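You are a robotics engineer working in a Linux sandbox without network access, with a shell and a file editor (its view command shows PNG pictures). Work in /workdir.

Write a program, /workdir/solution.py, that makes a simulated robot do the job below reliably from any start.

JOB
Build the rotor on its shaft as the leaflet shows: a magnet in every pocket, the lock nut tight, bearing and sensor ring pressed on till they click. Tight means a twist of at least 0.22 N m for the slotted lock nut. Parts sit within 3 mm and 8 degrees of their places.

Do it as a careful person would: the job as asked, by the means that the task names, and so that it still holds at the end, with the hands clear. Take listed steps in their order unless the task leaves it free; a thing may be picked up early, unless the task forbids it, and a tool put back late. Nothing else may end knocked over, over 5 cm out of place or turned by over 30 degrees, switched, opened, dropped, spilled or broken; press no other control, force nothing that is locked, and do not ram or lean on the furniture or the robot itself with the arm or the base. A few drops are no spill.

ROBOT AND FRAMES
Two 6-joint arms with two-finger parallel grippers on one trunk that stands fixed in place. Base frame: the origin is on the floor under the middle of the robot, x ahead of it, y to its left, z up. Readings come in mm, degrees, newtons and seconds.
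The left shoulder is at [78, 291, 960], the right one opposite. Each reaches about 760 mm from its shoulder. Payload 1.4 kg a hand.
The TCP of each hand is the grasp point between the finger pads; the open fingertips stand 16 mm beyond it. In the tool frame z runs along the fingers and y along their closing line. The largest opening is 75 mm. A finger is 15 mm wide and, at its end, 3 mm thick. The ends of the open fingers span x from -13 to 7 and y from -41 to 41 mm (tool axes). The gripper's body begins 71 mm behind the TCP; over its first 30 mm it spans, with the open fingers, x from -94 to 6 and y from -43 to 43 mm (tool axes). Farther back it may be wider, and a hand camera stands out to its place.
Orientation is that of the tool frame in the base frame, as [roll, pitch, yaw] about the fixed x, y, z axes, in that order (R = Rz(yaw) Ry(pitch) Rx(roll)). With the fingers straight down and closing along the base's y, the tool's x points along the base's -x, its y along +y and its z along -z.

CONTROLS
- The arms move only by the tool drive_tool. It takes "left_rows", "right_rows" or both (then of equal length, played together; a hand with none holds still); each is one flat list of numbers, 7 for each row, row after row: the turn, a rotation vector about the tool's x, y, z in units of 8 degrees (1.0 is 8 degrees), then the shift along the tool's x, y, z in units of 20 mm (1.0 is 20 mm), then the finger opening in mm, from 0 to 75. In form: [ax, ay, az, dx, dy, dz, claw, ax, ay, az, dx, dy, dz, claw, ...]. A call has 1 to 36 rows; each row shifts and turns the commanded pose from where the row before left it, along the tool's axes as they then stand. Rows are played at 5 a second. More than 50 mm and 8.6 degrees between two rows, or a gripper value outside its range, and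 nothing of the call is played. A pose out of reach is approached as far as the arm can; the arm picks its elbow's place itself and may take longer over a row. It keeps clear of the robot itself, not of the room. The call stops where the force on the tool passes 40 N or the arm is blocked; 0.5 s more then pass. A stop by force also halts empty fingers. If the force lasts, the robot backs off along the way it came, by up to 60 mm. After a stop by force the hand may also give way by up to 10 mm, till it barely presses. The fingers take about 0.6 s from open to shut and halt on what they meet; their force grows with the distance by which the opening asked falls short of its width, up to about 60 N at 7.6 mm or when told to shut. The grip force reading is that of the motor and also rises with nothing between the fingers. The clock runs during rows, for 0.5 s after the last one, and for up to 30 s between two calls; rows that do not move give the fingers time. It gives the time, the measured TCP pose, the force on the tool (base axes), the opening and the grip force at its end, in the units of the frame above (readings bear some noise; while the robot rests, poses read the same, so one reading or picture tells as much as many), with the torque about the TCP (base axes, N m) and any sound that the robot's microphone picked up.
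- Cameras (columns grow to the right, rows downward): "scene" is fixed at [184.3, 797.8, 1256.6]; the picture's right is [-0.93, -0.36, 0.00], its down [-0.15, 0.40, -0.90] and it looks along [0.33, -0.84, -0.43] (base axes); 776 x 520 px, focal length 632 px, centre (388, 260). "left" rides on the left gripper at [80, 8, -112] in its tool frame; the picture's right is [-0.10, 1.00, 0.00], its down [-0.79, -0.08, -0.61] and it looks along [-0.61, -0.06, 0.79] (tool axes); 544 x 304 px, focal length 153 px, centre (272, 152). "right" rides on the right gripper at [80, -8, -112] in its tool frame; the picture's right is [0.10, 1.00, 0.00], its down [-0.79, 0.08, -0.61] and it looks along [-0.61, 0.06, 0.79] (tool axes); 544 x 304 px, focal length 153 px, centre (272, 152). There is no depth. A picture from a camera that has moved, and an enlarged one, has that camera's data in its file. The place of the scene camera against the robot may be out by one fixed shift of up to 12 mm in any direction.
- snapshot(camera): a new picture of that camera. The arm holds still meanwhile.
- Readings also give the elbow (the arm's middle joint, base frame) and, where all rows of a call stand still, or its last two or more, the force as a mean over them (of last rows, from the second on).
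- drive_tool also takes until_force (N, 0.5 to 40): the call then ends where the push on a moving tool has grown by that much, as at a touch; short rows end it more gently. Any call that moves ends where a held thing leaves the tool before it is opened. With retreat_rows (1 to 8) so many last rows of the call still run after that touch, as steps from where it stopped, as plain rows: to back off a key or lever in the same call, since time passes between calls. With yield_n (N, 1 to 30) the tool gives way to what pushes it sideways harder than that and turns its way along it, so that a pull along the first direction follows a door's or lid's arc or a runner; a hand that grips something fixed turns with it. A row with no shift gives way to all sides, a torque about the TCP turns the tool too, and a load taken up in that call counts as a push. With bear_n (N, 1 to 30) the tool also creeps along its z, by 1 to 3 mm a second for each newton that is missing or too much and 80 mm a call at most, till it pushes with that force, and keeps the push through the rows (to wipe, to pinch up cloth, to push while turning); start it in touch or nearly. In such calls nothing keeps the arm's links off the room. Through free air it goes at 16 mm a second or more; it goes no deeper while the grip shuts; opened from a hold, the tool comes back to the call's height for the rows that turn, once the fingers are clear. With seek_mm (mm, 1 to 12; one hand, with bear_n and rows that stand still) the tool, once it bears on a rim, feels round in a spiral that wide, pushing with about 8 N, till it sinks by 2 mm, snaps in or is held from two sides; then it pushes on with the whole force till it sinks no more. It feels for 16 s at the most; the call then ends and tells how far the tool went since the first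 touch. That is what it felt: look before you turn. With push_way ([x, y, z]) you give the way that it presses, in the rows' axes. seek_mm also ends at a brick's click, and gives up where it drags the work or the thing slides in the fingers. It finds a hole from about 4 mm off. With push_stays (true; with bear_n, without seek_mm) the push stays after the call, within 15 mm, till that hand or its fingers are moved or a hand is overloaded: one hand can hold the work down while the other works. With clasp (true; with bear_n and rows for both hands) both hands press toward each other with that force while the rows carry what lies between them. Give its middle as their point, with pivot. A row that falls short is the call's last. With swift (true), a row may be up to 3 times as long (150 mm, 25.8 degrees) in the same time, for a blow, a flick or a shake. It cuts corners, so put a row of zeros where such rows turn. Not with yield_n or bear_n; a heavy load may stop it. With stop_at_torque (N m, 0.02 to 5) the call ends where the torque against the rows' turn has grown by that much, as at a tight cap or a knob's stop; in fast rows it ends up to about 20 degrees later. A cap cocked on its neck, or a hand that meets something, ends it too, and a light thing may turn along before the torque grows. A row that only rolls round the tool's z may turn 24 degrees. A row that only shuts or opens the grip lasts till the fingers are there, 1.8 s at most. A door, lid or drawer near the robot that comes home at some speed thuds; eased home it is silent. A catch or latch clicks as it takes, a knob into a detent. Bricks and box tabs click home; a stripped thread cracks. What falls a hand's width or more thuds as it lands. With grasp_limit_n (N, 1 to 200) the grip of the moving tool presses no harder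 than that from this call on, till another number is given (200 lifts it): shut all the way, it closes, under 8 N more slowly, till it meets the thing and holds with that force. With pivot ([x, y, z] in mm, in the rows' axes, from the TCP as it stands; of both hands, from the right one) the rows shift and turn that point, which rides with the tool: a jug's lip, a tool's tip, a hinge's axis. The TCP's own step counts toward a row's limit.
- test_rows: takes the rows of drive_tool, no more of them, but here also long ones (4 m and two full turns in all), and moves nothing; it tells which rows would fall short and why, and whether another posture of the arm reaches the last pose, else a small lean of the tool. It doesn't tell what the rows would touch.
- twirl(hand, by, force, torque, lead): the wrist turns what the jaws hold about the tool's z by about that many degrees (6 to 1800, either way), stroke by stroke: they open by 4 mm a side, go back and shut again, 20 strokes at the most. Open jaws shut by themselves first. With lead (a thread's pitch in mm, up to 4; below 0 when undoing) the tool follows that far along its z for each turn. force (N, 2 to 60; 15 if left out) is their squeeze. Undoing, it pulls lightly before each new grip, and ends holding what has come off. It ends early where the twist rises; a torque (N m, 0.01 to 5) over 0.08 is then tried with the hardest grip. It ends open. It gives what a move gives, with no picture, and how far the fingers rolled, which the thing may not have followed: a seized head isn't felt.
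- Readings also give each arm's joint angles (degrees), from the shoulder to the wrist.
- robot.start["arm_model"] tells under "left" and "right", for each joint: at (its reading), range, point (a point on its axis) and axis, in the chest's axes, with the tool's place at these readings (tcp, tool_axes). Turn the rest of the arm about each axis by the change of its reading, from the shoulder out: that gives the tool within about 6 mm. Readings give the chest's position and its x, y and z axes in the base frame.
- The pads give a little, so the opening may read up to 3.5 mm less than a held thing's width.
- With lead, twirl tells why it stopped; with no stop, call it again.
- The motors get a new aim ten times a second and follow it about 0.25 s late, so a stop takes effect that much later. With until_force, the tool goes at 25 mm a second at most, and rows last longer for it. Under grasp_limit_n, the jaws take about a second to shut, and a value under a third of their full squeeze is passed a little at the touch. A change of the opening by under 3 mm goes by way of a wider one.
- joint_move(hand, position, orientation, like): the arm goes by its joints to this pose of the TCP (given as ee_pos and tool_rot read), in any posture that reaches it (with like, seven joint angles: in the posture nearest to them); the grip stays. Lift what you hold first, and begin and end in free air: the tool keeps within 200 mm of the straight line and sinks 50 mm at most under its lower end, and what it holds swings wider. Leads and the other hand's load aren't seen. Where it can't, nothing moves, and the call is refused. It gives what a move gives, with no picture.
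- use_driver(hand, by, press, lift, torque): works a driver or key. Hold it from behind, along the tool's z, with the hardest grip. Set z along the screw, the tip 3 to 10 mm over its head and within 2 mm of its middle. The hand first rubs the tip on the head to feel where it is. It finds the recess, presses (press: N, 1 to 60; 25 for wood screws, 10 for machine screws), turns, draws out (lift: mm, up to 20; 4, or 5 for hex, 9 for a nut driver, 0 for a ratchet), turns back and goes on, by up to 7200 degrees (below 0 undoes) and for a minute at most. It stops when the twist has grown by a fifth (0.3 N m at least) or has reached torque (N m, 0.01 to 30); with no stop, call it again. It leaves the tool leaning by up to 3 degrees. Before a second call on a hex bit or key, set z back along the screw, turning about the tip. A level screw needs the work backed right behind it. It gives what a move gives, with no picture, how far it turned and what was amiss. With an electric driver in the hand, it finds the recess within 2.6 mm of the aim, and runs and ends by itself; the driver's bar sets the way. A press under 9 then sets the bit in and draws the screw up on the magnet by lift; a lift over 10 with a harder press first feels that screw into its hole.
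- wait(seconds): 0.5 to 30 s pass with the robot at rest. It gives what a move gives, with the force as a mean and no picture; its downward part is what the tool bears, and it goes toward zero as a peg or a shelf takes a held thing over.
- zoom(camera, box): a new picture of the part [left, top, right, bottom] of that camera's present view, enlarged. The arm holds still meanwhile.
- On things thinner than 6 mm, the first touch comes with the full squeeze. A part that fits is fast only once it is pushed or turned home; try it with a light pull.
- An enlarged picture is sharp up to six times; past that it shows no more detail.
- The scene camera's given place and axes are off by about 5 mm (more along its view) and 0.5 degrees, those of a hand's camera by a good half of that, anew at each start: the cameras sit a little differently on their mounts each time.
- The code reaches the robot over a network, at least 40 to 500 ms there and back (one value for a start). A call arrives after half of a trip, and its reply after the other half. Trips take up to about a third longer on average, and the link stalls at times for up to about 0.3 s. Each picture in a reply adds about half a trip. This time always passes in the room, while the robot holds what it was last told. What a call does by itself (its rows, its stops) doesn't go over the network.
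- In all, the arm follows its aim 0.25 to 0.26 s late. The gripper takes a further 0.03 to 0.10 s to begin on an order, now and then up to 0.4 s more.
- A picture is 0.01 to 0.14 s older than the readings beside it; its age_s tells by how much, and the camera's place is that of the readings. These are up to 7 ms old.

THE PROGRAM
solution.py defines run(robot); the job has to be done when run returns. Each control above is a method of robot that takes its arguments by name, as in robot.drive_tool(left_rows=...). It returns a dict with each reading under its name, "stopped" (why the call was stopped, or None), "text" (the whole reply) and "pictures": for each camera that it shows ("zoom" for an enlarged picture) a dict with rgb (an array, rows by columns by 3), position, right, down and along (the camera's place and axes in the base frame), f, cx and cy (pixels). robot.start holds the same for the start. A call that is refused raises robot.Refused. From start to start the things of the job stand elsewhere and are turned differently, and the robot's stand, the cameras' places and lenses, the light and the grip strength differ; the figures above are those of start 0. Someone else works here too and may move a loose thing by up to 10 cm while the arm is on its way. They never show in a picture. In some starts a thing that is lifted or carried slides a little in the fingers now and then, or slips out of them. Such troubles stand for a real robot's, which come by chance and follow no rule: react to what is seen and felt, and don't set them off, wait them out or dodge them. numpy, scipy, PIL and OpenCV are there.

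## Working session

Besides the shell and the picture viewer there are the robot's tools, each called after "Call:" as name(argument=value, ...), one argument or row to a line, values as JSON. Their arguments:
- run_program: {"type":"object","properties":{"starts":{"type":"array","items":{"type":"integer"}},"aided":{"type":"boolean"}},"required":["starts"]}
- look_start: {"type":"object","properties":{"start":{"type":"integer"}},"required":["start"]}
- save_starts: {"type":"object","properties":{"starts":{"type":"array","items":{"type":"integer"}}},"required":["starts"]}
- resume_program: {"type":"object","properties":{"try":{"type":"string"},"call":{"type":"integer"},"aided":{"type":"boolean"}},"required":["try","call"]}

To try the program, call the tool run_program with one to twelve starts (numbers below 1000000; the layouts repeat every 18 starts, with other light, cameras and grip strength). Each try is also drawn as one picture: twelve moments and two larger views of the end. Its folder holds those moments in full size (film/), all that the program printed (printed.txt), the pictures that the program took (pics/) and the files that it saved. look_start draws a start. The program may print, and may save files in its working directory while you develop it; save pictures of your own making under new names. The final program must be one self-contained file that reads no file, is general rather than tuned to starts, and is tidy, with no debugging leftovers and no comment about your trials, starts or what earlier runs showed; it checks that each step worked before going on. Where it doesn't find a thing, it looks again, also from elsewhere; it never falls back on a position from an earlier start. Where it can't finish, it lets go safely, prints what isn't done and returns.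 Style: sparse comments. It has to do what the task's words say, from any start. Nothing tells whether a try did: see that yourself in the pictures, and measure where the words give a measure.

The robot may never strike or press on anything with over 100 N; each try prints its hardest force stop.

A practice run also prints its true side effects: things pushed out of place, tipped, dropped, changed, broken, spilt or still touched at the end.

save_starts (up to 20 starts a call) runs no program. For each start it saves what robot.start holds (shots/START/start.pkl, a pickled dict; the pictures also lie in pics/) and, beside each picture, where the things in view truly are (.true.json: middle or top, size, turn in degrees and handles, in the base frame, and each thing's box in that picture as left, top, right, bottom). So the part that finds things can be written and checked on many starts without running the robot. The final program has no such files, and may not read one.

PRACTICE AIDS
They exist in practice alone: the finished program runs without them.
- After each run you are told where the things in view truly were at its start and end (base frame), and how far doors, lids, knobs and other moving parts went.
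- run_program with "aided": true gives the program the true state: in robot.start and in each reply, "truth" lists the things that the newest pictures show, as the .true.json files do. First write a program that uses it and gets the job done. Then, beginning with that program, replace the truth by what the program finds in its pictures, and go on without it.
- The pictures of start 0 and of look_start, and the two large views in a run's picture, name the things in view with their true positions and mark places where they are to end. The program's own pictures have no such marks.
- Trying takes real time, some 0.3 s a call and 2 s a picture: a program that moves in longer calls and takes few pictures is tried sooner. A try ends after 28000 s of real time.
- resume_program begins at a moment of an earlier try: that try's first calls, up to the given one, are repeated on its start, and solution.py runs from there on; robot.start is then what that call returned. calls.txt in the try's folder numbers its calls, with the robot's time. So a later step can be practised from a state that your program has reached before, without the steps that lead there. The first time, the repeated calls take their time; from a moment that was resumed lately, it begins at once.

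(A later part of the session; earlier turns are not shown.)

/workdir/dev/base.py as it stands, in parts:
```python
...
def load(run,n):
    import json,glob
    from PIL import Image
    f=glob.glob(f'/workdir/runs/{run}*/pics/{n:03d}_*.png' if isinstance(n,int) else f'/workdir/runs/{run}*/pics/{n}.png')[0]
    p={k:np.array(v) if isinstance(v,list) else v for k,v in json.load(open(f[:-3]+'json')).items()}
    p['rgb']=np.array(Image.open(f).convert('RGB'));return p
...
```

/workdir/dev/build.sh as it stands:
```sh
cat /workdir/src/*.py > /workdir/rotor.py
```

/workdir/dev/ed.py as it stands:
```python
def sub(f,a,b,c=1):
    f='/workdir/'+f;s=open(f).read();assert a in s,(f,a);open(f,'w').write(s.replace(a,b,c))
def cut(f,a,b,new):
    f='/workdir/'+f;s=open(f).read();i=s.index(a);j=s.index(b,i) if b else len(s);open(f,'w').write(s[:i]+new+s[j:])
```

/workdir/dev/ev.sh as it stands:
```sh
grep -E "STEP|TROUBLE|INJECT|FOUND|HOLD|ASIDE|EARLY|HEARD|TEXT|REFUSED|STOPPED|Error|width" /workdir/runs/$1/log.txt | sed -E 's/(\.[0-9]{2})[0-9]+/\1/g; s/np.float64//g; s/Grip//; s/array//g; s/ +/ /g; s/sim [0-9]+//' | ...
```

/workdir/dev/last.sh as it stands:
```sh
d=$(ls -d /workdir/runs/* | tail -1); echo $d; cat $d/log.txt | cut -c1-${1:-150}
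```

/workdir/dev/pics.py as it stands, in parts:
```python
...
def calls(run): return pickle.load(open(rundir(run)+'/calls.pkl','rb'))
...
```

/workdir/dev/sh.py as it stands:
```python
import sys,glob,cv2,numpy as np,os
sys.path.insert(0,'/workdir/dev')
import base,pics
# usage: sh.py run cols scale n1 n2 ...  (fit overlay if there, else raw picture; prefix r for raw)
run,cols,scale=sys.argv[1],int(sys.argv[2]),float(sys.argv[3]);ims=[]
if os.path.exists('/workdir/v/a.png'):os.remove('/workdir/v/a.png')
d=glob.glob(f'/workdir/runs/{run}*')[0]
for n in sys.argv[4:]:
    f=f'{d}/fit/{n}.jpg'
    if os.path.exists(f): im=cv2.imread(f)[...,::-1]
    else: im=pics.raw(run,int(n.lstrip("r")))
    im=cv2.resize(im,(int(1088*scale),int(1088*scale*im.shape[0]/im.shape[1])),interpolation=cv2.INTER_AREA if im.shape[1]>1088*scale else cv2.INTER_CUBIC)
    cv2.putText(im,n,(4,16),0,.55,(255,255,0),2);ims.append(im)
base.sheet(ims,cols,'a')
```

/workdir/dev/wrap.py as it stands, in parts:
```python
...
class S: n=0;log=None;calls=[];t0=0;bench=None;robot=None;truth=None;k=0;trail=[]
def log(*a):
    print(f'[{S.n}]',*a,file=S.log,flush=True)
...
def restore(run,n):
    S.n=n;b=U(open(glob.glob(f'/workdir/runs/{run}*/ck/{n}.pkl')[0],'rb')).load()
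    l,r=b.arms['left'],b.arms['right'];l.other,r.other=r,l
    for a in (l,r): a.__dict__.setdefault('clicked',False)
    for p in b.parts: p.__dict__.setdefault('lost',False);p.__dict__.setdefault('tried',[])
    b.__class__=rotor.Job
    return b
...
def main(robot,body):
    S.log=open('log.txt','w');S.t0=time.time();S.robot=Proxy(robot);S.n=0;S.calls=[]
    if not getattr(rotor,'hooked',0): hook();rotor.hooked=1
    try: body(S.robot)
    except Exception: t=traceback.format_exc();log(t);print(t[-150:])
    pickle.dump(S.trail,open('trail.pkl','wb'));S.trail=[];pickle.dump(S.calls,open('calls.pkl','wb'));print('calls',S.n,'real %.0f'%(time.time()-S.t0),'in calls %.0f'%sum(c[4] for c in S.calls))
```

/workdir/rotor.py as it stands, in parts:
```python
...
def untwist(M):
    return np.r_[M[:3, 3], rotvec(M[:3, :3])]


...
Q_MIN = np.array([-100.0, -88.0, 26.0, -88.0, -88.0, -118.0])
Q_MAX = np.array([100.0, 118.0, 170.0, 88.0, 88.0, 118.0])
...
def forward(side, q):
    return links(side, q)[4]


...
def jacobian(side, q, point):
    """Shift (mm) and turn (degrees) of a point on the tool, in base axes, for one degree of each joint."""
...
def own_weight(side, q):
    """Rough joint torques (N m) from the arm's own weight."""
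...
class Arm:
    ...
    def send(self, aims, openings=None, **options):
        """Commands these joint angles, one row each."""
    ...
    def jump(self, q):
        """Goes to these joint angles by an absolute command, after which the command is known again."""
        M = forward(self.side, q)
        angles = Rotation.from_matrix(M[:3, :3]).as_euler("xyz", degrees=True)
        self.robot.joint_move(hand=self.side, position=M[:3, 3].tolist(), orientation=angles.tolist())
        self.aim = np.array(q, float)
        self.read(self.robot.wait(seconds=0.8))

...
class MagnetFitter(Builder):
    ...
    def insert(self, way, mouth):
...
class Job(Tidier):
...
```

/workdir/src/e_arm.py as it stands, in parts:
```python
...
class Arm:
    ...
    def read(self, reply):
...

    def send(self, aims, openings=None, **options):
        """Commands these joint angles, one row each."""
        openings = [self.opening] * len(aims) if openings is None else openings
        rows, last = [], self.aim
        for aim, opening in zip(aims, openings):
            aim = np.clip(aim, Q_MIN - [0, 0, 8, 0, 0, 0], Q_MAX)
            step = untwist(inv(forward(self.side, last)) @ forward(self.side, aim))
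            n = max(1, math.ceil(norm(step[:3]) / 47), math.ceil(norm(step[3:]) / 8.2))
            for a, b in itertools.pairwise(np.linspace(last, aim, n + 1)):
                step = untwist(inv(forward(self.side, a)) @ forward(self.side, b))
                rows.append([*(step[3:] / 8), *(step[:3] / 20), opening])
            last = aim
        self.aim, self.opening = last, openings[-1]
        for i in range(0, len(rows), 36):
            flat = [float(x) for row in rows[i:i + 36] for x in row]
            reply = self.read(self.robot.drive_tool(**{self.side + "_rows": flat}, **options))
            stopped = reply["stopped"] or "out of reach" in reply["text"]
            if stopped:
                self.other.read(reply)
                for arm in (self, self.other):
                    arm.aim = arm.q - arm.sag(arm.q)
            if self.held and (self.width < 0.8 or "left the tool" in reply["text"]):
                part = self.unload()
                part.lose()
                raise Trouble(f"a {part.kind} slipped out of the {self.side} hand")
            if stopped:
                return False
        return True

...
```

```bash
cd /workdir; awk -F'[][]' '$2>=532 && $2<=583' runs/041_start23/log.txt | sed -E 's/(\.[0-9]{2})[0-9]+/\1/g; s/ +/ /g' | grep -v " mv " | cut -c1-150 | head -90
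```

```text
[532] STEP 3 lower magnets | real 1301 sim 990
[532] CHECKPOINT real 1301
[532] PLAN magnet 7.50 right 40 4.6 56.25 -27.94 False
[534] fit SLOTTED_TRAY 0.93 170 [ 1.49 1.17 0.39 -0.04 0. 0.05]
[539] width 3.8
[541] fit magnet 0.89 75 [-0.9 1.05 -1.56 0.35 0.57 2.43]
[544] fit stack 0.87 126 [-0.43 0.85 -0.62 -0.49 -0.08 1.35]
[546] fit stack 0.88 119 [ 0.34 1.02 -0.72 -0.46 -0.14 1.11]
[546] hover [-0.85 4.13 8.76]
[547] trim [-0.95 3.91 9. ]
[548] trim [-1.28 2.79 8.81]
[549] trim [-1.19 2.83 8.91]
[550] trim [-1.19 0.57 8.71]
[551] trim [-2.77 0.71 8.38]
[552] touch [-3.72 -0.54 -0.22]
[553] drag [ 1.81 2.52 -2.1 ]
[554] fit stack 0.83 128 [-1.54 3.34 -0.75 -1.38 -0.22 1.15]
[554] seen [ 0.41 -0.48 -1.16 -0.52 7.01 0.05]
[557] fit stack 0.75 191 [-1.58 5.55 0.78 -0.45 -0.23 1.13]
[557] hover [0.73 2.19 5.29]
[558] trim [-2.27 0.09 0.55]
[559] trim [ 1.69 6.93 15.86]
[560] trim [-2.83 0.16 0.28]
[561] trim [-2.8 1.22 22.6 ]
[563] touch [-1.13 0.69 -0.03]
[564] drag [3.06 1.5 0.43]
[565] fit stack 0.22 203 [-4.61 3.3 3.95 0.16 0.82 2.19]
[565] seen [ 6.21 0.33 -1.05 -2.41 8.6 -0.9 ]
[568] fit stack 0.05 110 [-3.49 12.66 7.71 -0.08 -0.18 1.05]
[568] hover [ 14.62 19.79 112.61]
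[569] TEXT drive_tool stopped in row 1 (right hand): the force on the tool passed its limit at 40 N (the readings are from after the stop); the comman
[569] trim [ 19.74 21.73 116.8 ]
[570] TEXT drive_tool None | right hand out of reach, approached as far as the arm can: row 4 (row 4: joint 3 at its end (1 is at the shoulder); short
[570] trim [ 20.3 24.1 109.84]
[571] TEXT drive_tool None | right hand out of reach, approached as far as the arm can: row 1 (row 1: joint 3, 4 at its end (1 is at the shoulder); sh
[571] trim [15.55 18.18 86.95]
[572] TEXT drive_tool None | right hand out of reach, approached as far as the arm can: row 1 (row 1: joint 3, 4 at its end (1 is at the shoulder); sh
[572] trim [ 7.29 7.78 53.45]
[573] TEXT drive_tool stopped in row 1 (right hand): the arm was blocked (hand on something outside); the commanded pose is now the measured one | rig
[573] trim [ 7.29 7.78 53.45]
[574] TEXT drive_tool stopped in row 5 (right hand): the arm was blocked (hand on something outside); the commanded pose is now the measured one | rig
[575] TEXT drive_tool stopped in row 1 (right hand): the arm was blocked (hand on something outside); the commanded pose is now the measured one | rig
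[575] touch [-12.25 -45.71 -15.98]
[576] TEXT drive_tool stopped in row 1 (right hand): the arm was blocked (hand on something outside); the commanded pose is now the measured one | rig
[576] drag [ -4.68 -84.06 -39.38]
[577] fit stack 0.25 167 [ 2.24 3.74 2.48 -0.95 0.79 -0.34]
[577] seen [ 3. -73.73 -34.51 -27.81 -7.43 -7.86]
[578] HEARD thud
[578] TEXT drive_tool stopped in row 5 (right hand): the arm was blocked; the commanded pose is now the measured one | right joints allow a turn about
[579] TEXT drive_tool stopped in row 6 (right hand): the arm was blocked; the commanded pose is now the measured one | right joints allow a turn about
[580] fit stack 0.05 226 [ 4.54 2.09 -2.33 -0.37 0.36 -2.15]
[583] fit stack 0.77 183 [-0.77 0.18 0.03 -0.26 0.07 1.45]
[583] filled 0.27 0.79
[583] TROUBLE a magnet missed its pocket | real 1430 sim 1076
[583] CHECKPOINT real 1430
```

```bash
cd /workdir; awk -F'[][]' '$2>=542 && $2<=570' runs/041_start23/log.txt | grep " mv " | sed -E 's/ +/ /g' | cut -c1-170; python3 - <<'EOF'
import pickle,numpy as np
c=pickle.load(open('/workdir/runs/041_start23/calls.pkl','rb'))
for n,name,k,e,t in c[544:570]:
    if name=='drive_tool': print(n,len(k['right_rows'])//7,e['right_joint angles'],e['right_contact_force'],e['right_gripper_width'])
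print(c[568][3]['text'][:600])
EOF
python3 dev/sh.py 041_start23 3 0.45 544 554 557 565 568 577
```

```text
[542] mv r dq [-20.4 -11.9 3.5 28.2 -31.6 -57.2] err [-0.01 -0.05 0.08 0.47 0. 0.03] mm [-1.9 -1.02 -0.43]
[545] mv r dq [-0.1 1. 1.5 -3.2 0.6 1.5] err [ 0.01 0.13 -0.45 -0.31 -0.09 -0.13] mm [2.59 1.14 1.52]
[547] mv r dq [ 0. 0. 0. 0.6 -0.2 -0.1] err [ 0. 0.1 -0.27 -0.39 0.2 0.11] mm [1.93 1.5 0.71]
[548] mv r dq [ 0. 0. 0. 0.6 -0.2 -0.1] err [-0.01 0.43 -0.87 0.25 0.09 0.1 ] mm [1.32 0.8 0.28]
[549] mv r dq [ 0. 0. 0. 0.4 -0.1 -0.1] err [-0. 0.05 -0.12 -0.3 0.06 0.07] mm [1.36 0.75 0.39]
[550] mv r dq [ 0. 0. 0. 0.4 -0. -0.1] err [-0.01 0.03 -0.03 -0.01 -0.32 0.07] mm [ 0.45 -0.95 0.11]
[551] mv r dq [ 0. 0. 0. 0. 0.4 -0. ] err [ 0. 0.27 -0.59 0.6 0. 0. ] mm [-0.59 -0.27 0.07]
[552] mv r dq [0. 1.1 0. 0. 0. 0. ] err [ 0. 0.02 -0.51 0.26 0. 0. ] mm [0.74 0.36 2.21]
[553] mv r dq [ 0. 1.4 0. -1.4 -0.8 0.2] err [ 0. -0.23 -1.43 0.83 0.12 0.14] mm [2.09 1.31 8.86]
[555] mv r dq [ 0. -0.7 0. 0.4 0. 0. ] err [-0. 1.47 -2.17 1.5 -0. 0.07] mm [-0.56 -0.34 -3.73]
[556] mv r dq [-0.1 0.7 -3.2 2.3 1. -0.5] err [-0.28 2.04 -3.88 1.35 0.12 0.37] mm [ 4.71 -0.57 -0.35]
[558] mv r dq [ 0. 0. 0. 0.7 0.5 -0.2] err [ 0. 2.38 -4.02 2.26 -0.17 0.08] mm [ 0.14 -0.52 -3.61]
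[559] mv r dq [ 0. -0.2 0. 0.2 0.2 -0.1] err [ 0. 1.62 -5.87 2.07 0.09 0.05] mm [ 6.08 3.13 12.98]
[560] mv r dq [ 0. 0.8 0. 1.1 -0.2 -0.2] err [ 0. 1.28 -1.06 0.47 0.03 0.19] mm [-0.87 -0.41 -7.13]
[561] mv r dq [ 0. -0.3 0. 0.1 0.1 -0. ] err [ 0. -2.41 0.5 0.5 0.09 0.02] mm [-0.03 0.27 19.87]
[562] mv r dq [0. 2.6 0. 0. 0. 0. ] err [ 0. -1.4 2.52 -2.25 -0.41 -0.01] mm [4.03 0.59 2.51]
[563] mv r dq [0. 0.3 0. 0. 0. 0. ] err [ 0. 0.85 -2.19 0.83 -0.06 0. ] mm [1.7 0.6 2.38]
[564] mv r dq [ 0. 1.3 0. -0.8 -0.5 0.1] err [ 0. -1.07 -0.21 -0.01 -0.23 0.58] mm [ 2.37 0.08 11.43]
[566] mv r dq [ 0. -0.7 0. 0.4 0. 0. ] err [ 0. -3.9 0.75 -0.8 -0. 0.17] mm [ 5.5 2.51 34.33]
[567] mv r dq [ 0.4 -8.7 23.8 -13.1 1.1 -0.2] err [ -0.27 -3.69 -13.2 3.94 -1.18 -0.43] mm [ 26.33 6.07 106.68]
[569] mv r dq [ 0. 9.6 0. 5.2 0.2 -1.1] err [ 0. -8.16 -3.23 -4.39 -1.13 0.52] mm [ 28.1 9.49 104.61]
[570] mv r dq [ 0. 9.6 0. 6.6 1.1 -0.6] err [ 0.1 -10.2 2.83 -8.71 -1.2 -0.11] mm [30.01 11.64 96.45]
545 6 [23.2, 60.8, 0.0, 40.3, 62.5, 112.9, 45.0] [-0.3, 0.7, 0.8] 3.7
547 4 [23.2, 60.7, 0.0, 40.3, 62.6, 113.2, 45.0] [1.1, 1.6, 0.5] 3.7
548 4 [23.2, 61.2, 0.0, 39.3, 63.5, 113.3, 45.0] [-1.6, -1.4, -0.3] 3.7
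549 4 [23.2, 61.2, 0.0, 39.3, 63.5, 113.3, 45.0] [-1.8, -1.7, 0.5] 3.7
550 4 [23.1, 61.3, 0.0, 39.1, 64.1, 113.6, 45.0] [-1.3, -1.0, -0.1] 3.7
551 4 [23.1, 61.5, 0.0, 38.7, 64.5, 112.9, 45.0] [-2.7, -1.4, -0.4] 3.7
552 8 [23.2, 62.6, 0.0, 38.2, 64.8, 113.0, 45.0] [-5.0, -1.8, 1.5] 3.7
553 12 [23.2, 63.8, 0.0, 36.6, 64.2, 113.9, 44.6] [-6.4, -2.7, 2.9] 3.7
555 6 [23.2, 64.7, 0.0, 34.3, 66.3, 113.8, 44.6] [-0.2, -0.6, -1.4] 3.7
556 5 [22.8, 67.4, 0.0, 27.4, 69.8, 112.5, 45.0] [1.1, 0.9, 0.3] 3.7
558 4 [22.8, 69.8, 0.0, 23.4, 72.8, 112.2, 45.2] [3.9, 1.8, 2.4] 3.7
559 4 [22.8, 71.4, 0.0, 16.9, 75.4, 111.9, 45.0] [1.8, 0.5, -1.5] 3.7
560 4 [22.8, 73.0, 0.0, 16.7, 76.6, 112.4, 45.2] [-0.3, 0.6, 4.3] 3.7
561 4 [22.8, 69.8, 0.0, 18.3, 76.6, 111.8, 45.1] [-2.5, -0.1, -0.2] 3.7
562 15 [22.9, 72.0, 0.0, 18.8, 75.3, 112.5, 45.2] [1.3, 0.9, 5.4] 3.7
563 5 [22.9, 72.6, 0.0, 17.8, 75.7, 112.7, 45.2] [-1.5, 0.1, 6.5] 3.7
564 11 [23.0, 72.2, 0.0, 18.8, 74.1, 113.4, 44.1] [-2.2, -0.3, 5.0] 3.7
566 6 [23.0, 69.3, 0.0, 16.0, 75.6, 113.3, 44.1] [-0.8, -0.7, 0.4] 3.7
567 10 [23.3, 70.4, 0.0, -1.0, 80.5, 113.4, 45.0] [-0.1, -1.1, 18.6] 3.7
569 8 [23.2, 69.0, 0.0, 1.6, 78.5, 114.3, 45.6] [1.3, 0.6, 4.7] 3.7
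570 7 [23.4, 71.1, 0.0, -1.0, 78.9, 114.5, 46.3] [2.1, 1.7, 21.0] 3.7
time_s: 1054.0
left_ee_pos: [248.6, 434.5, 1042.4]
left_tool_rot: [-179.8, 16.2, -144.9]
left_contact_force: [-0.3, -0.2, -0.6]
left_ft_torque: [0.04, -0.02, 0.01]
left_gripper_width: 75.1
left_gripper_force: 0.0
left_joint angles: [-35.6, -12.3, 0.0, 100.5, 75.6, 89.6, -0.6]
left_elbow: [32.6, 282.9, 1220.0]
right_ee_pos: [603.4, -110.8, 971.9]
right_tool_rot: [171.3, 37.7, 147.7]
right_contact_force: [1.3, 0.6, 4.7]
right_ft_torque: [0.04, -0.08, -0.01]
right_gripper_width: 3.7
right_gripper_force: 54.8
right_joint angles: [23.2, 69.0, 0.0, 1.6, 78.5, 114.3, 45.6]
right_elbow: [302.9, -194.6
```

View /workdir/v/a.png

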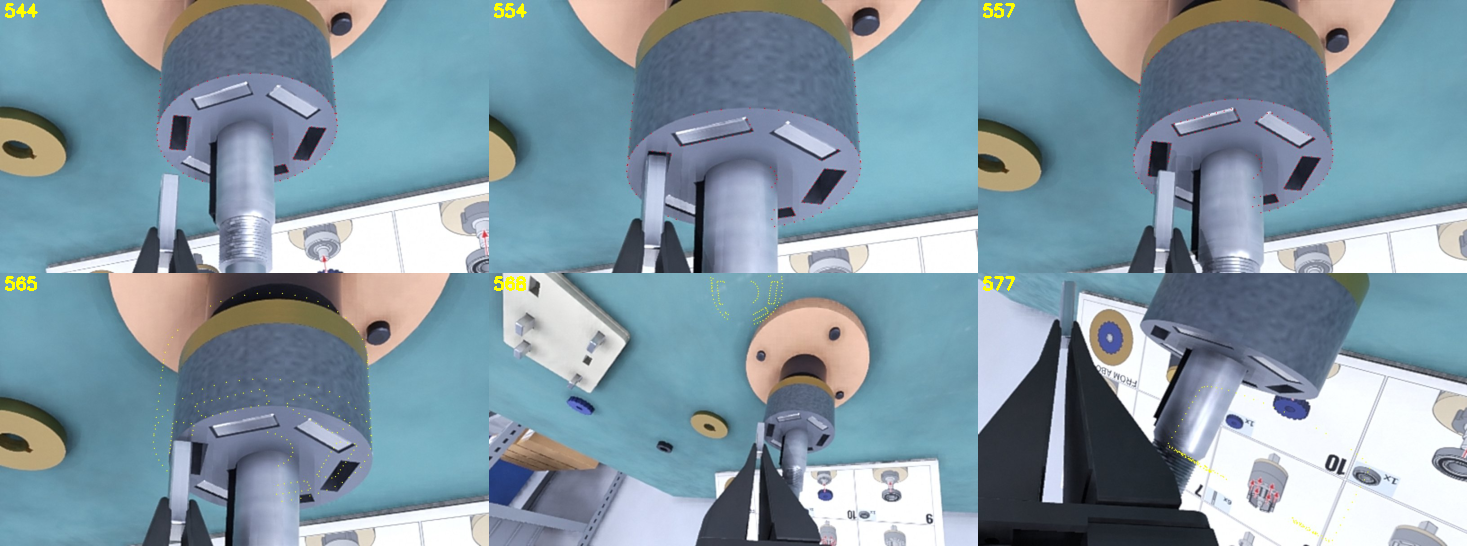

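```bash
cd /workdir; cat > dev/t7.py <<'EOF'
from wrap import *
from rotor import *
import rotor as R
run=sys.argv[1]
for n in map(int,sys.argv[2:]):
    b=restore(run,n)
    for a in b.arms.values(): print(n,a.side[0],'lag+',a.lag[1],'lag-',a.lag[-1],'aim-q',a.aim-a.q)
EOF
cd dev; python3 t7.py 041_start23 197 202 403 532; python3 t7.py 041_start34 602;python3 t7.py 040_start18 651; python3 t7.py 040_start21 572; python3 - <<'EOF'
import pickle,numpy as np
np.set_printoptions(precision=2,suppress=True,linewidth=200)
T=pickle.load(open('/workdir/runs/041_start23/trail.pkl','rb'))
i=[k for k,t in enumerate(T) if abs(t[1][2]-40.3)<.6 and abs(t[1][1]-60.8)<.4][0]
for t in T[i-3:i+14]: print(t[0][0],t[1],'aim-q',t[2],'way',t[3].astype(int),'dq',t[4])
EOF
```

```text
197 l lag+ [0.35 1.06 0.51 1.19 1.02 0.78] lag- [0.43 1.36 1.23 0.67 1.13 0.84] aim-q [ 0.42 -0.82  0.54  1.19  0.82  0.55]
197 r lag+ [0.37 0.79 1.02 0.4  0.96 0.68] lag- [0.55 1.52 0.49 1.04 0.71 0.7 ] aim-q [-0.02 -2.22 -0.88  0.78  0.05 -0.11]
202 l lag+ [0.35 1.06 0.51 1.19 1.02 0.78] lag- [0.43 1.36 1.23 0.67 1.13 0.84] aim-q [0. 0. 0. 0. 0. 0.]
202 r lag+ [0.37 0.66 1.02 0.47 0.96 0.68] lag- [0.55 1.52 0.6  1.04 0.71 0.7 ] aim-q [-0.05  0.5  -0.86  0.63  0.17 -0.05]
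403 l lag+ [0.38 0.94 0.65 0.84 0.9  0.68] lag- [0.39 1.33 1.   0.86 0.96 0.84] aim-q [ 0.45 -0.94  0.74 -1.   -0.95  0.52]
403 r lag+ [0.29 0.93 0.77 0.83 0.73 0.85] lag- [0.51 1.55 1.05 0.93 0.66 0.51] aim-q [-0.06 -2.37 -0.7   0.55 -0.01  0.13]
532 l lag+ [0.33 0.97 0.75 0.88 0.91 0.66] lag- [0.41 1.35 1.1  0.87 0.86 0.88] aim-q [ 0.21 -0.86  0.87  0.77 -0.83 -0.77]
532 r lag+ [0.44 0.7  1.02 0.6  0.68 0.59] lag- [0.37 1.66 0.75 1.51 0.72 0.68] aim-q [ 0.07 -2.47 -0.08  0.36  0.02 -0.05]
602 l lag+ [0.35 0.8  0.97 0.09 0.9  0.79] lag- [0.22 1.85 0.24 0.97 1.17 0.7 ] aim-q [-0.05 -2.64  0.03 -0.03 -0.09 -0.03]
602 r lag+ [0.31 1.08 0.61 0.74 0.94 0.87] lag- [0.39 1.39 0.85 0.81 0.65 0.9 ] aim-q [-0.65 -0.82  1.08 -0.48 -0.49  1.19]
651 l lag+ [0.52 0.98 1.25 0.22 0.55 0.51] lag- [0.33 1.59 0.3  1.35 0.71 0.71] aim-q [ 0.09 -1.96 -0.51  0.3  -0.04  0.  ]
651 r lag+ [0.19 0.91 0.74 0.78 0.86 0.83] lag- [0.58 1.38 0.7  1.41 0.59 0.61] aim-q [-0.64 -0.88 -0.88  0.6  -0.42 -0.27]
572 l lag+ [0.66 1.08 0.53 0.97 0.84 0.89] lag- [0.24 1.32 1.44 0.72 0.58 0.81] aim-q [ 0.19 -1.45 -1.77  1.03  0.03  0.06]
572 r lag+ [0.25 1.04 0.63 0.79 0.79 0.7 ] lag- [0.35 1.31 0.82 1.19 0.84 0.64] aim-q [-0.47 -0.66  0.6   1.    0.88  0.76]
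r [43.9  73.4  40.07 31.31  8.03 10.51] aim-q [ 0.17 -1.18  1.21  0.05  0.62 -0.88] way [ 1  1  1  1  1 -1] dq [ 0.    0.42 -0.96  1.21  0.21  0.  ]
r [43.71 71.46 35.83 37.31  8.16 10.48] aim-q [ 0.19 -2.91 -0.26  0.58 -0.06 -0.11] way [ 1 -1 -1  1  1 -1] dq [ 0.   -1.92 -4.25  5.96  0.    0.  ]
r [ 23.29  59.51  39.37  65.95 -23.7  -46.69] aim-q [-0.37  1.23  1.02  0.13 -0.77 -0.71] way [-1  1  1  1 -1 -1] dq [-20.41 -11.95   3.55  28.64 -31.56 -57.14]
r [ 23.16  60.68  40.39  62.37 -22.85 -44.98] aim-q [-0.39  1.06  1.52 -1.03  0.7   0.65] way [-1  1  1 -1  1  1] dq [-0.13  1.17  1.02 -3.47  0.53  1.35]
r [ 23.2   60.78  40.12  62.74 -23.19 -45.01] aim-q [-0.02 -0.84  0.62  0.84 -0.97 -0.03] way [-1  1  1  1 -1  1] dq [ 0.    0.1  -0.27  0.25 -0.02  0.  ]
r [ 23.16  61.2   39.26  63.58 -23.29 -45.03] aim-q [ 0.07 -1.17  1.22  0.21 -1.06 -0.05] way [-1  1  1  1 -1  1] dq [-0.01  0.43 -0.87  0.84 -0.1   0.  ]
r [ 23.15  61.25  39.14  63.64 -23.29 -45.02] aim-q [ 0.03 -0.79  0.47  0.76 -1.11 -0.07] way [-1  1  1  1 -1  1] dq [-0.    0.05 -0.12  0.07  0.    0.  ]
r [ 23.14  61.28  39.11  64.02 -23.66 -44.99] aim-q [ 0.03 -0.77  0.39  0.77 -0.79 -0.1 ] way [-1  1  1  1 -1  1] dq [-0.01  0.03 -0.03  0.38 -0.37  0.  ]
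r [ 23.15  61.55  38.52  64.65 -22.95 -45.05] aim-q [ 0.02 -1.01  0.94  0.17  0.64 -0.  ] way [-1  1  1  1  1  1] dq [ 0.    0.27 -0.59  0.63  0.38  0.  ]
r [ 23.17  62.71  38.01  64.91 -23.   -45.01] aim-q [-0.    1.14  0.87 -0.66 -0.02 -0.1 ] way [-1  1  1  1  1  1] dq [ 0.    1.17 -0.51  0.26  0.    0.  ]
r [ 23.22  63.84  36.58  64.24 -23.94 -44.62] aim-q [-0.03  1.39  1.79 -2.08 -0.89  0.42] way [-1  1  1 -1 -1  1] dq [ 0.    1.12 -1.43 -0.56 -0.67  0.36]
r [ 23.14  64.61  34.4   66.22 -23.81 -44.55] aim-q [ 0.1  -4.13  2.53 -1.04 -0.2  -0.13] way [-1 -1  1  1 -1  1] dq [-0.    0.77 -2.17  1.86  0.    0.07]
r [ 22.8   67.38  27.37  69.92 -22.47 -45.05] aim-q [-0.1  -0.87  3.38 -1.05  0.52 -1.06] way [-1  1 -1  1  1 -1] dq [-0.34  2.77 -7.03  3.7   1.15 -0.14]
r [ 22.83  69.76  23.36  72.89 -22.19 -45.21] aim-q [ 0.04 -3.26  4.45 -2.11  0.77 -1.15] way [-1  1 -1  1  1 -1] dq [ 0.    2.38 -4.02  2.97  0.28 -0.16]
r [ 22.82  71.13  17.49  75.14 -21.88 -45.1 ] aim-q [ 0.07 -4.88  6.3  -1.91  0.69 -0.23] way [-1 -1 -1  1  1 -1] dq [ 0.    1.38 -5.87  2.25  0.31  0.  ]
r [ 22.83  73.16  16.43  76.75 -22.38 -45.24] aim-q [ 0.06 -0.33  1.59 -0.31 -0.8  -0.99] way [-1  1 -1  1 -1 -1] dq [ 0.    2.03 -1.06  1.62 -0.18 -0.03]
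r [ 22.84  70.5   16.93  77.36 -21.87 -45.18] aim-q [ 0.05 -0.31  1.09 -0.34  0.51 -0.18] way [-1 -1 -1  1  1 -1] dq [ 0.   -2.67  0.5   0.61  0.18  0.  ]
```

```bash
cd /workdir/dev; cat > t8.py <<'EOF'
from wrap import *
from rotor import *
def fit(run,side,parts=3):
    T=[t for t in pickle.load(open(glob.glob(f'/workdir/runs/{run}*/trail.pkl')[0],'rb')) if t[0]==side]
    A=[];y=[]
    for i,(s,q,d,way,dq,w,learn) in enumerate(T):
        if not learn or q[2]<42: continue
        J=jacobian(side,q,inv(forward(side,q))[:3]@np.array([450,0,800,1.]));Ji=inv(J);ow=own_weight(side,q)
        for j in range(6):
            if dq[j]*way[j]>1.0:
                r=np.zeros(18+6*parts);r[j]=way[j];r[6+j]=ow[j];r[12+j]=way[j]*abs(ow[j]);k=18+6*(i*parts//len(T));r[k:k+6]=Ji[j]
                A.append(r);y.append(d[j])
    A=np.array(A);y=np.array(y)
    P=np.diag(np.r_[np.full(18,.02),np.tile([.02]*3+[.1]*3,parts)])
    x=np.linalg.lstsq(np.vstack([A,P]),np.r_[y,np.zeros(len(P))],rcond=None)[0]
    print(run,side[0],len(y),'rms %.2f'%np.std(y-A@x),'f',x[:6],'k',x[7:11],'fl',x[13:17]);print('    E',*x[18:].reshape(-1,6).round(1))
for run in sys.argv[1:]:
    for side in('left','right'): fit(run,side)
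EOF
python3 t8.py 040_start18 040_start21 040_start19 041_start23 041_start34
```

```text
040_start18 l 527 rms 0.22 f [0.39 0.37 0.33 0.83 0.6  0.64] k [-0.02 -0.04 -0.21 -0.69] fl [0.14 0.14 0.21 0.84]
    E [ 0.2 -0.6  0.9 -0.1 -0.   0. ] [-0.7 -0.9 -0.4 -0.2 -0.  -0.1] [-0.9 -0.  -0.9 -0.1 -0.   0. ]
040_start18 r 220 rms 0.22 f [0.38 0.35 0.71 0.83 0.5  0.81] k [-0.02 -0.02 -0.09 -0.99] fl [0.14 0.07 0.37 2.21]
    E [ 1.2 -0.1  1.9  0.1 -0.2 -0. ] [ 1.1  0.   1.5  0.1 -0.2  0. ] [ 2.  -0.2  1.1  0.1 -0.2  0. ]
040_start21 l 555 rms 0.29 f [0.44 0.26 0.94 0.79 0.62 0.85] k [-0.02 -0.04 -0.07 -0.75] fl [ 0.15 -0.02  0.29  0.52]
    E [ 1.4  0.5  1.8 -0.1 -0.2  0.1] [ 1.6  1.7  2.7 -0.1 -0.2  0.2] [ 2.2  0.5  3.6 -0.1 -0.4  0.1]
040_start21 r 141 rms 0.29 f [0.36 0.55 0.44 0.73 0.77 0.82] k [-0.04  0.04 -0.46 -1.36] fl [ 0.12  0.08  0.53 -0.14]
    E [ 0.7  0.6  0.7  0.  -0.1 -0.1] [ 2.  -0.9 -0.3 -0.   0.1 -0.2] [ 1.1 -0.9 -0.3 -0.1 -0.   0.1]
040_start19 l 226 rms 0.23 f [0.4  0.17 0.52 0.71 0.7  0.8 ] k [-0.03 -0.05 -0.07 -1.69] fl [ 0.18  0.08  0.55 -0.19]
    E [ 0.2  0.2  0.2 -0.  -0.1  0.1] [ 0.3  0.3  0.6 -0.1 -0.1  0.1] [ 0.7  0.2  1.8 -0.2 -0.1  0.1]
040_start19 r 401 rms 0.25 f [0.44 0.07 1.17 0.66 0.71 0.78] k [-0.03 -0.05  0.16  0.64] fl [ 0.18 -0.06  0.44  1.98]
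    E [-0.2 -0.   0.9  0.  -0.1 -0. ] [ 0.5  0.2  1.2  0.1 -0.1 -0.1] [-0.2 -0.3  1.7  0.1 -0.2 -0.2]
041_start23 l 131 rms 0.16 f [ 0.33  0.08 -1.68  0.68  0.82  0.76] k [-0.01 -0.03 -0.41 -0.74] fl [0.17 0.58 1.02 0.74]
    E [-0.5 -0.8  1.1 -0.   0.   0.1] [-0.2 -0.6  1.9  0.   0.   0. ] [-0.2  0.1  0.6  0.1 -0.1 -0.1]
041_start23 r 640 rms 0.31 f [0.35 0.35 0.55 0.71 0.53 0.66] k [-0.01 -0.07 -0.05 -0.85] fl [0.14 0.09 0.35 1.15]
    E [ 0.3 -0.2  1.2  0.  -0.2  0. ] [-0.3  0.1  1.6  0.  -0.1  0.1] [-0.6 -0.9 -0.2 -0.2  0.2 -0.1]
041_start34 l 477 rms 0.25 f [0.3  0.39 0.25 0.63 0.86 0.71] k [-0.04 -0.02  0.08 -0.62] fl [0.14 0.13 0.23 0.69]
    E [ 0.9 -0.6 -0.3 -0.  -0.1  0.1] [ 1.1 -0.5  0.1  0.  -0.1  0.2] [ 1.1  0.6 -0.2  0.1 -0.2  0.2]
041_start34 r 365 rms 0.21 f [0.3  0.26 0.23 0.66 0.64 0.79] k [-0.02 -0.03 -0.11 -1.11] fl [0.16 0.14 0.23 1.24]
    E [ 1.5  0.4  0.8  0.  -0.2 -0.1] [ 0.7  1.3  0.9  0.1 -0.2 -0. ] [ 1.   0.5  1.1  0.2 -0.1 -0.1]
```

```bash
cd /workdir; awk -F'[][]' '$2>=180 && $2<=203' runs/041_start23/log.txt | sed -E 's/(\.[0-9]{2})[0-9]+/\1/g; s/ +/ /g' | cut -c1-250 | tail -32; python3 - <<'EOF'
import pickle,numpy as np
c=pickle.load(open('/workdir/runs/041_start23/calls.pkl','rb'))
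for n,name,k,e,t in c[190:200]:
    if name=='drive_tool': 
        r=np.array(k.get('right_rows',k.get('left_rows'))).reshape(-1,7);print(n,list(k),len(r),r[[0,-1],6],e['right_ee_pos'],e['right_contact_force'],e['right_gripper_width'],e['right_gripper_force'])
EOF
python3 dev/sh.py 041_start23 2 0.5 193 197
```

```text
[187] fit stack 0.88 273 [ 0.03 -0.08 -0.03 -0.01 -0.03 -0.17]
[187] fit fixture 0.85 183 [-0.25 -0.31 0.22 -0.27 -0.02 0.01]
[187] at [ 0.62 -0.49 125.33 -0.25 -0.29 -0.26]
[188] mv r dq [-0. -0.6 5.5 -5.4 0.3 0.2] err [-0.07 -0.35 -0.83 0.87 0.04 0.15] mm [ 0.57 -0.49 6.93]
[189] fit stack 0.89 252 [-0.06 -0.05 -0.01 -0.05 0.03 0.08]
[189] fit fixture 0.83 192 [ 0.3 0.54 0.3 0.06 -0.09 -0.35]
[189] at [ -0.02 0.39 112.87 -0.13 0.16 0.51]
[190] mv r dq [ 0.6 2.1 -2.6 2.4 -3.1 -5.6] err [-0.11 -0.45 0.21 -0.42 0.31 0.05] mm [1.4 0.41 3.48]
[191] fit stack 0.89 250 [ 0.06 -0. -0.01 -0.03 -0.07 -0.06]
[191] fit fixture 0.80 212 [-0.54 1.25 0.28 -0.23 0.05 0.12]
[191] at [ -0. 0.41 109.53 0.71 0.31 -5.46]
[192] mv r dq [-0.5 -1.1 2.8 -2.9 2.9 5.6] err [-0.17 0.19 -0.53 0.66 0.2 -0.09] mm [-0.18 -1.32 0.19]
[193] fit stack 0.87 246 [ 0.01 -0.06 0.02 0.02 -0.01 0.02]
[193] fit fixture 0.88 175 [ 0.54 0.74 0.31 0.07 -0. -0.45]
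[193] at [ 0.32 0.59 106.14 -0.64 0.12 0.45]
[194] mv r dq [ 0.2 0.9 9.4 -10.8 -0.4 0. ] err [ 0.02 -0.13 -1.21 1.41 0.31 -0.01] mm [0.09 1.27 6.06]
[196] mv r dq [-0. -1.1 -3.7 4.8 0. 0. ] err [ 0. -0.17 0.55 -0.53 -0. 0.05] mm [-0.02 -0.04 -0.76]
[197] fit fixture 0.87 177 [-1.67 0.71 -0.01 -0.15 0.07 -0.19]
[197] fit stack 0.89 198 [-0.21 0.36 -0.19 -0.11 0.13 -0.02]
[197] SEAT 59.0 58.81
[197] STEP 6 lower magnets | real 522 sim 353
[197] CHECKPOINT real 522
[197] PLAN magnet 5.79 right 40 4.6 54.89 392.05 False
[198] TEXT drive_tool stopped in row 13 (right hand): the held thing left the tool; the commanded pose is now the measured one | right joints allow a turn about the tool's z of: [110.0, -120.0] / stopped in row 13 (right hand): the held thing left th
[198] mv r dq [ 24.1 -0.7 12.7 -22.1 21.4 32.7] err [-14.02 -10.64 -3.21 9.65 -13. -11.33] mm [ 112.2 -132.05 107.23]
[200] TROUBLE the right arm was stopped on its way | real 535 sim 360
[200] CHECKPOINT real 535
[202] mv r dq [ 0. 0.1 -8.2 8.1 0. -0. ] err [-0. 0.65 0.38 -0.23 -0.04 0. ] mm [-0.17 -0.28 -8.45]
[202] STEP 6 lower magnets | real 538 sim 363
[202] CHECKPOINT real 538
[202] PLAN magnet 5.79 right 40 4.6 54.89 392.05 False
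[203] mv r dq [ 14. 10.7 10.8 -18.1 13.5 11.4] err [ 0.14 -0.39 0.13 -0.04 0.25 -0.02] mm [-1.48 1.7 3.21]
192 ['right_rows'] 5 [0. 0.] [579.6, -108.0, 870.8] [5.7, 2.2, -2.4] 57.4 54.6
194 ['right_rows'] 12 [0. 0.] [577.5, -104.2, 829.7] [1.2, 0.1, -2.1] 57.4 54.3
195 ['right_rows'] 5 [ 0. 75.] [577.6, -105.2, 829.6] [-0.1, -0.3, -0.1] 74.6 0.0
196 ['right_rows'] 6 [75. 75.] [578.0, -105.6, 853.7] [0.6, 0.6, -1.1] 74.6 0.0
198 ['right_rows'] 23 [16. 16.] [545.7, 1.4, 922.0] [1.4, -4.4, 0.4] 18.0 4.2
```

View /workdir/v/a.png

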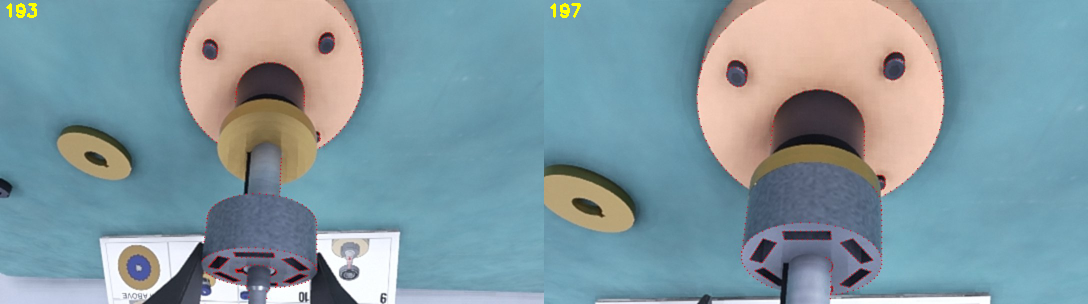

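```bash
cd /workdir
cat > solution.py <<'EOF'
import sys;sys.path.insert(0,'/workdir/dev')
from wrap import *
from rotor import *
import rotor as R
def body(robot):
    b=Job(robot);a=b.arms['right'];rng=np.random.default_rng(1)
    A=np.array([10,30,36,80,0,0.]);B=np.array([10,0,90,60,0,0.])
    def probe(tag):
        r=robot.test_rows(right_rows=[0,0,0,-.5,0,0,75]*6)
        log(tag,r['text'][:700].replace('\n',' / '))
        o=[]
        for d in(5,-5,5,-5):
            a.send([A+[0,d/2,d,d,d,d],A,A,A]);o.append(a.q-A)
        log(tag,'mid',np.mean(o,0),'half',(np.array(o[0])+o[2]-o[1]-o[3])/4)
    a.jump(B);a.send([A]);probe('start')
    for k in range(3):
        a.send([B+rng.uniform(-1,1,6)*[25,8,10,20,40,70] for _ in range(22)]+[B,A]);probe('after %d'%k)
    t=time.time();M=forward('right',A);ang=Rotation.from_matrix(M[:3,:3]).as_euler('xyz',degrees=True)
    r=robot.joint_move(hand='right',position=M[:3,3].tolist(),orientation=ang.tolist(),like=S.calls[-1][3]['right_joint angles']);log(r['text'][-300:],time.time()-t,r['time_s']-S.calls[-2][3]['time_s'])
    probe('resync')
def run(robot): main(robot,body)
EOF
```

```text
(no output)
```

Call:
run_program(
  starts=[23],
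)

```text
start 23: the program ran to its end; ended at 2 s after 3 calls; force stops 0; side effects: none; picture: runs/042_start23/film.png
truly, at the start (base frame, mm): balance disc middle [591.0, 152.0, 744.0], turned 30.0 degrees; lamination stack middle [686.0, -100.0, 753.0], turned -161.0 degrees; magnet blank middle [454.0, 186.0, 756.0], turned -35.0 degrees; magnet blank middle [426.0, 146.0, 756.0], turned -35.0 degrees; magnet blank middle [399.0, 107.0, 756.0], turned -35.0 degrees; magnet blank middle [493.0, 158.0, 756.0], turned -35.0 degrees; magnet blank middle [466.0, 119.0, 756.0], turned -35.0 degrees; magnet blank middle [439.0, 80.0, 756.0], turned -35.0 degrees; lamination stack middle [378.0, -175.0, 753.0], turned 26.0 degrees; magnet blank middle [440.0, -295.0, 756.0], turned 14.0 degrees; magnet blank middle [452.0, -342.0, 756.0], turned 14.0 degrees; magnet blank middle [464.0, -388.0, 756.0], turned 14.0 degrees; magnet blank middle [487.0, -283.0, 756.0], turned 14.0 degrees; magnet blank middle [499.0, -330.0, 756.0], turned 14.0 degrees; magnet blank middle [510.0, -377.0, 756.0], turned 14.0 degrees; balance disc middle [638.0, -260.0, 744.0], turned 25.0 degrees
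truly, at the end (base frame, mm): balance disc middle [591.0, 152.0, 744.0], turned 30.0 degrees; lamination stack middle [686.0, -100.0, 753.0], turned -161.0 degrees; magnet blank middle [454.0, 186.0, 756.0], turned -35.0 degrees; magnet blank middle [426.0, 146.0, 756.0], turned -35.0 degrees; magnet blank middle [399.0, 107.0, 756.0], turned -35.0 degrees; magnet blank middle [493.0, 158.0, 756.0], turned -35.0 degrees; magnet blank middle [466.0, 119.0, 756.0], turned -35.0 degrees; magnet blank middle [439.0, 80.0, 756.0], turned -35.0 degrees; lamination stack middle [378.0, -175.0, 753.0], turned 26.0 degrees; magnet blank middle [452.0, -342.0, 756.0], turned 14.0 degrees; magnet blank middle [464.0, -388.0, 756.0], turned 14.0 degrees; magnet blank middle [487.0, -283.0, 756.0], turned 14.0 degrees; magnet blank middle [499.0, -330.0, 756.0], turned 14.0 degrees; magnet blank middle [510.0, -377.0, 756.0], turned 14.0 degrees; balance disc middle [638.0, -260.0, 744.0], turned 25.0 degrees; slotted lock nut middle [679.0, -408.0, 745.0], turned 129.0 degrees
^
Refused: row 1 steps farther than a row can; nothing moved

calls 3 real 2 in calls 2
```

```bash
cd /workdir; sh dev/last.sh 600 | grep -v TEXT
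```

```text
/workdir/runs/042_start23
[3] REFUSED drive_tool row 1 steps farther than a row can; nothing moved
[3] Traceback (most recent call last):
  File "/workdir/dev/wrap.py", line 66, in main
    try: body(S.robot)
         ~~~~^^^^^^^^^
  File "solution.py", line 15, in body
    a.jump(B);a.send([A]);probe('start')
              ~~~~~~^^^^^
  File "/workdir/rotor.py", line 781, in send
    reply = self.read(self.robot.drive_tool(**{self.side + "_rows": flat}, **options))
                      ~~~~~~~~~~~~~~~~~~~~~^^^^^^^^^^^^^^^^^^^^^^^^^^^^^^^^^^^^^^^^^^
  File "/workdir/dev/wrap.py", line 17, in call
    try:r=f(**k)
          ~^^^^^
    return self._answer()
           ~~~~~~~~~~~~^^
Refused: row 1 steps farther than a row can; nothing moved
```

```bash
cd /workdir; python3 - <<'EOF'
import sys;sys.path.insert(0,'dev')
from ed import *
cut('src/e_arm.py','    def send(self','            if stopped:\n                self.other.read','''    def rows(self, a, b):
        step = untwist(inv(forward(self.side, a)) @ forward(self.side, b))
        if norm(step[:3]) < 49 and norm(step[3:]) < 8.5:
            return [[*(step[3:] / 8), *(step[:3] / 20)]]
        return self.rows(a, (a + b) / 2) + self.rows((a + b) / 2, b)

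    def send(self, aims, openings=None, **options):
        """Commands these joint angles, one row each."""
        openings = [self.opening] * len(aims) if openings is None else openings
        aims = [self.aim, *np.clip(aims, Q_MIN - [0, 0, 2, 0, 0, 0], Q_MAX)]
        rows = [[*row, opening] for a, b, opening in zip(aims, aims[1:], openings) for row in self.rows(a, b)]
        for i in range(0, len(rows), 36):
            flat = [float(x) for row in rows[i:i + 36] for x in row]
            reply = self.read(self.robot.drive_tool(**{self.side + "_rows": flat}, **options))
            self.aim, self.opening = aims[-1], flat[-1]
            stopped = reply["stopped"] or "out of reach" in reply["text"]
''')
EOF
sh dev/build.sh
```

```text
(no output)
```

Call:
run_program(
  starts=[23],
)

```text
start 23: the program ran to its end; ended at 204 s after 51 calls; force stops 0; side effects: none; picture: runs/043_start23/film.png
truly, at the start (base frame, mm): balance disc middle [591.0, 152.0, 744.0], turned 30.0 degrees; lamination stack middle [686.0, -100.0, 753.0], turned -161.0 degrees; magnet blank middle [454.0, 186.0, 756.0], turned -35.0 degrees; magnet blank middle [426.0, 146.0, 756.0], turned -35.0 degrees; magnet blank middle [399.0, 107.0, 756.0], turned -35.0 degrees; magnet blank middle [493.0, 158.0, 756.0], turned -35.0 degrees; magnet blank middle [466.0, 119.0, 756.0], turned -35.0 degrees; magnet blank middle [439.0, 80.0, 756.0], turned -35.0 degrees; lamination stack middle [378.0, -175.0, 753.0], turned 26.0 degrees; magnet blank middle [440.0, -295.0, 756.0], turned 14.0 degrees; magnet blank middle [452.0, -342.0, 756.0], turned 14.0 degrees; magnet blank middle [464.0, -388.0, 756.0], turned 14.0 degrees; magnet blank middle [487.0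, -283.0, 756.0], turned 14.0 degrees; magnet blank middle [499.0, -330.0, 756.0], turned 14.0 degrees; magnet blank middle [510.0, -377.0, 756.0], turned 14.0 degrees; balance disc middle [638.0, -260.0, 744.0], turned 25.0 degrees
truly, at the end (base frame, mm): balance disc middle [591.0, 152.0, 744.0], turned 30.0 degrees; lamination stack middle [686.0, -100.0, 753.0], turned -161.0 degrees; magnet blank middle [454.0, 186.0, 756.0], turned -35.0 degrees; magnet blank middle [426.0, 146.0, 756.0], turned -35.0 degrees; magnet blank middle [399.0, 107.0, 756.0], turned -35.0 degrees; magnet blank middle [493.0, 158.0, 756.0], turned -35.0 degrees; magnet blank middle [466.0, 119.0, 756.0], turned -35.0 degrees; magnet blank middle [439.0, 80.0, 756.0], turned -35.0 degrees; lamination stack middle [378.0, -175.0, 753.0], turned 26.0 degrees; magnet blank middle [464.0, -388.0, 756.0], turned 14.0 degrees; magnet blank middle [499.0, -330.0, 756.0], turned 14.0 degrees; magnet blank middle [510.0, -377.0, 756.0], turned 14.0 degrees; balance disc middle [638.0, -260.0, 744.0], turned 25.0 degrees; slotted lock nut middle [679.0, -408.0, 745.0], turned 129.0 degrees; rotor bearing middle [455.0, -108.0, 745.0], turned 147.0 degrees; sensor ring middle [548.0, -463.0, 745.0], turned 35.0 degrees
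calls 51 real 155 in calls 155
```

```bash
cd /workdir; sh dev/last.sh 600 | grep -v TEXT
```

```text
/workdir/runs/043_start23
[4] start right hand would fall short: row 2, 3, 4, 5, 6 (row 2: joint 4 at its end (1 is at the shoulder); short by 10.0 mm and 0.0 degrees; no clear posture reaches the last pose from here; it does with the tool turned by [3.0, -15.0, 0.0] degrees about the base axes)
[8] start mid [ 0.31  0.28 -0.16  0.08  0.   -0.02] half [-0.    1.22  0.91  1.12  0.63  0.75]
[15] after 0 right hand would fall short: row 2, 3, 4, 5, 6 (row 2: joint 4 at its end (1 is at the shoulder); short by 11.0 mm and 0.0 degrees; no clear posture reaches the last pose from here; it does with the tool turned by [3.0, -15.0, 0.0] degrees about the base axes)
[19] after 0 mid [ 0.04  0.71 -0.75  0.42  0.01 -0.04] half [-0.01  1.43  0.51  1.19  0.71  0.76]
[28] after 1 right hand would fall short: row 2, 3, 4, 5, 6 (row 2: joint 4 at its end (1 is at the shoulder); short by 11.0 mm and 0.0 degrees; no clear posture reaches the last pose from here; it does with the tool turned by [3.0, -15.0, 0.0] degrees about the base axes)
[32] after 1 mid [-0.16  0.52 -0.71  0.55 -0.03 -0.17] half [-0.02  1.01  1.35  0.73  0.8   0.8 ]
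[41] after 2 right hand would fall short: row 2, 3, 4, 5, 6 (row 2: joint 4 at its end (1 is at the shoulder); short by 10.0 mm and 0.0 degrees; no clear posture reaches the last pose from here; it does with the tool turned by [3.0, -15.0, 0.0] degrees about the base axes)
[45] after 2 mid [-0.07  0.66 -0.81  0.65 -0.21 -0.22] half [-0.01  1.35  0.7   1.14  0.75  0.72]
[46] 0.5, 0.2, 2.8]
right_ft_torque: [-0.01, 0.01, -0.02]
right_gripper_width: 74.9
right_gripper_force: 0.0
right_joint angles: [10.0, 29.2, 0.0, 35.2, 79.5, 90.8, 0.8]
right_elbow: [208.2, -275.9, 1191.8]
chest position: [-0.0, 0.1, 960.0]
chest axes: [[1.0, 0.0, 0.0], [0.0, 1.0, 0.0], [0.0, 0.0, 1.0]] 0.6758124828338623 0.9000000000000057
[47] resync right hand would fall short: row 2, 3, 4, 5, 6 (row 2: joint 4 at its end (1 is at the shoulder); short by 10.0 mm and 0.0 degrees; no clear posture reaches the last pose from here; it does with the tool turned by [3.0, -15.0, 0.0] degrees about the base axes)
[51] resync mid [-0.07  0.25  0.07  0.11 -0.06  0.02] half [0.02 1.51 0.48 1.28 0.62 0.67]
```

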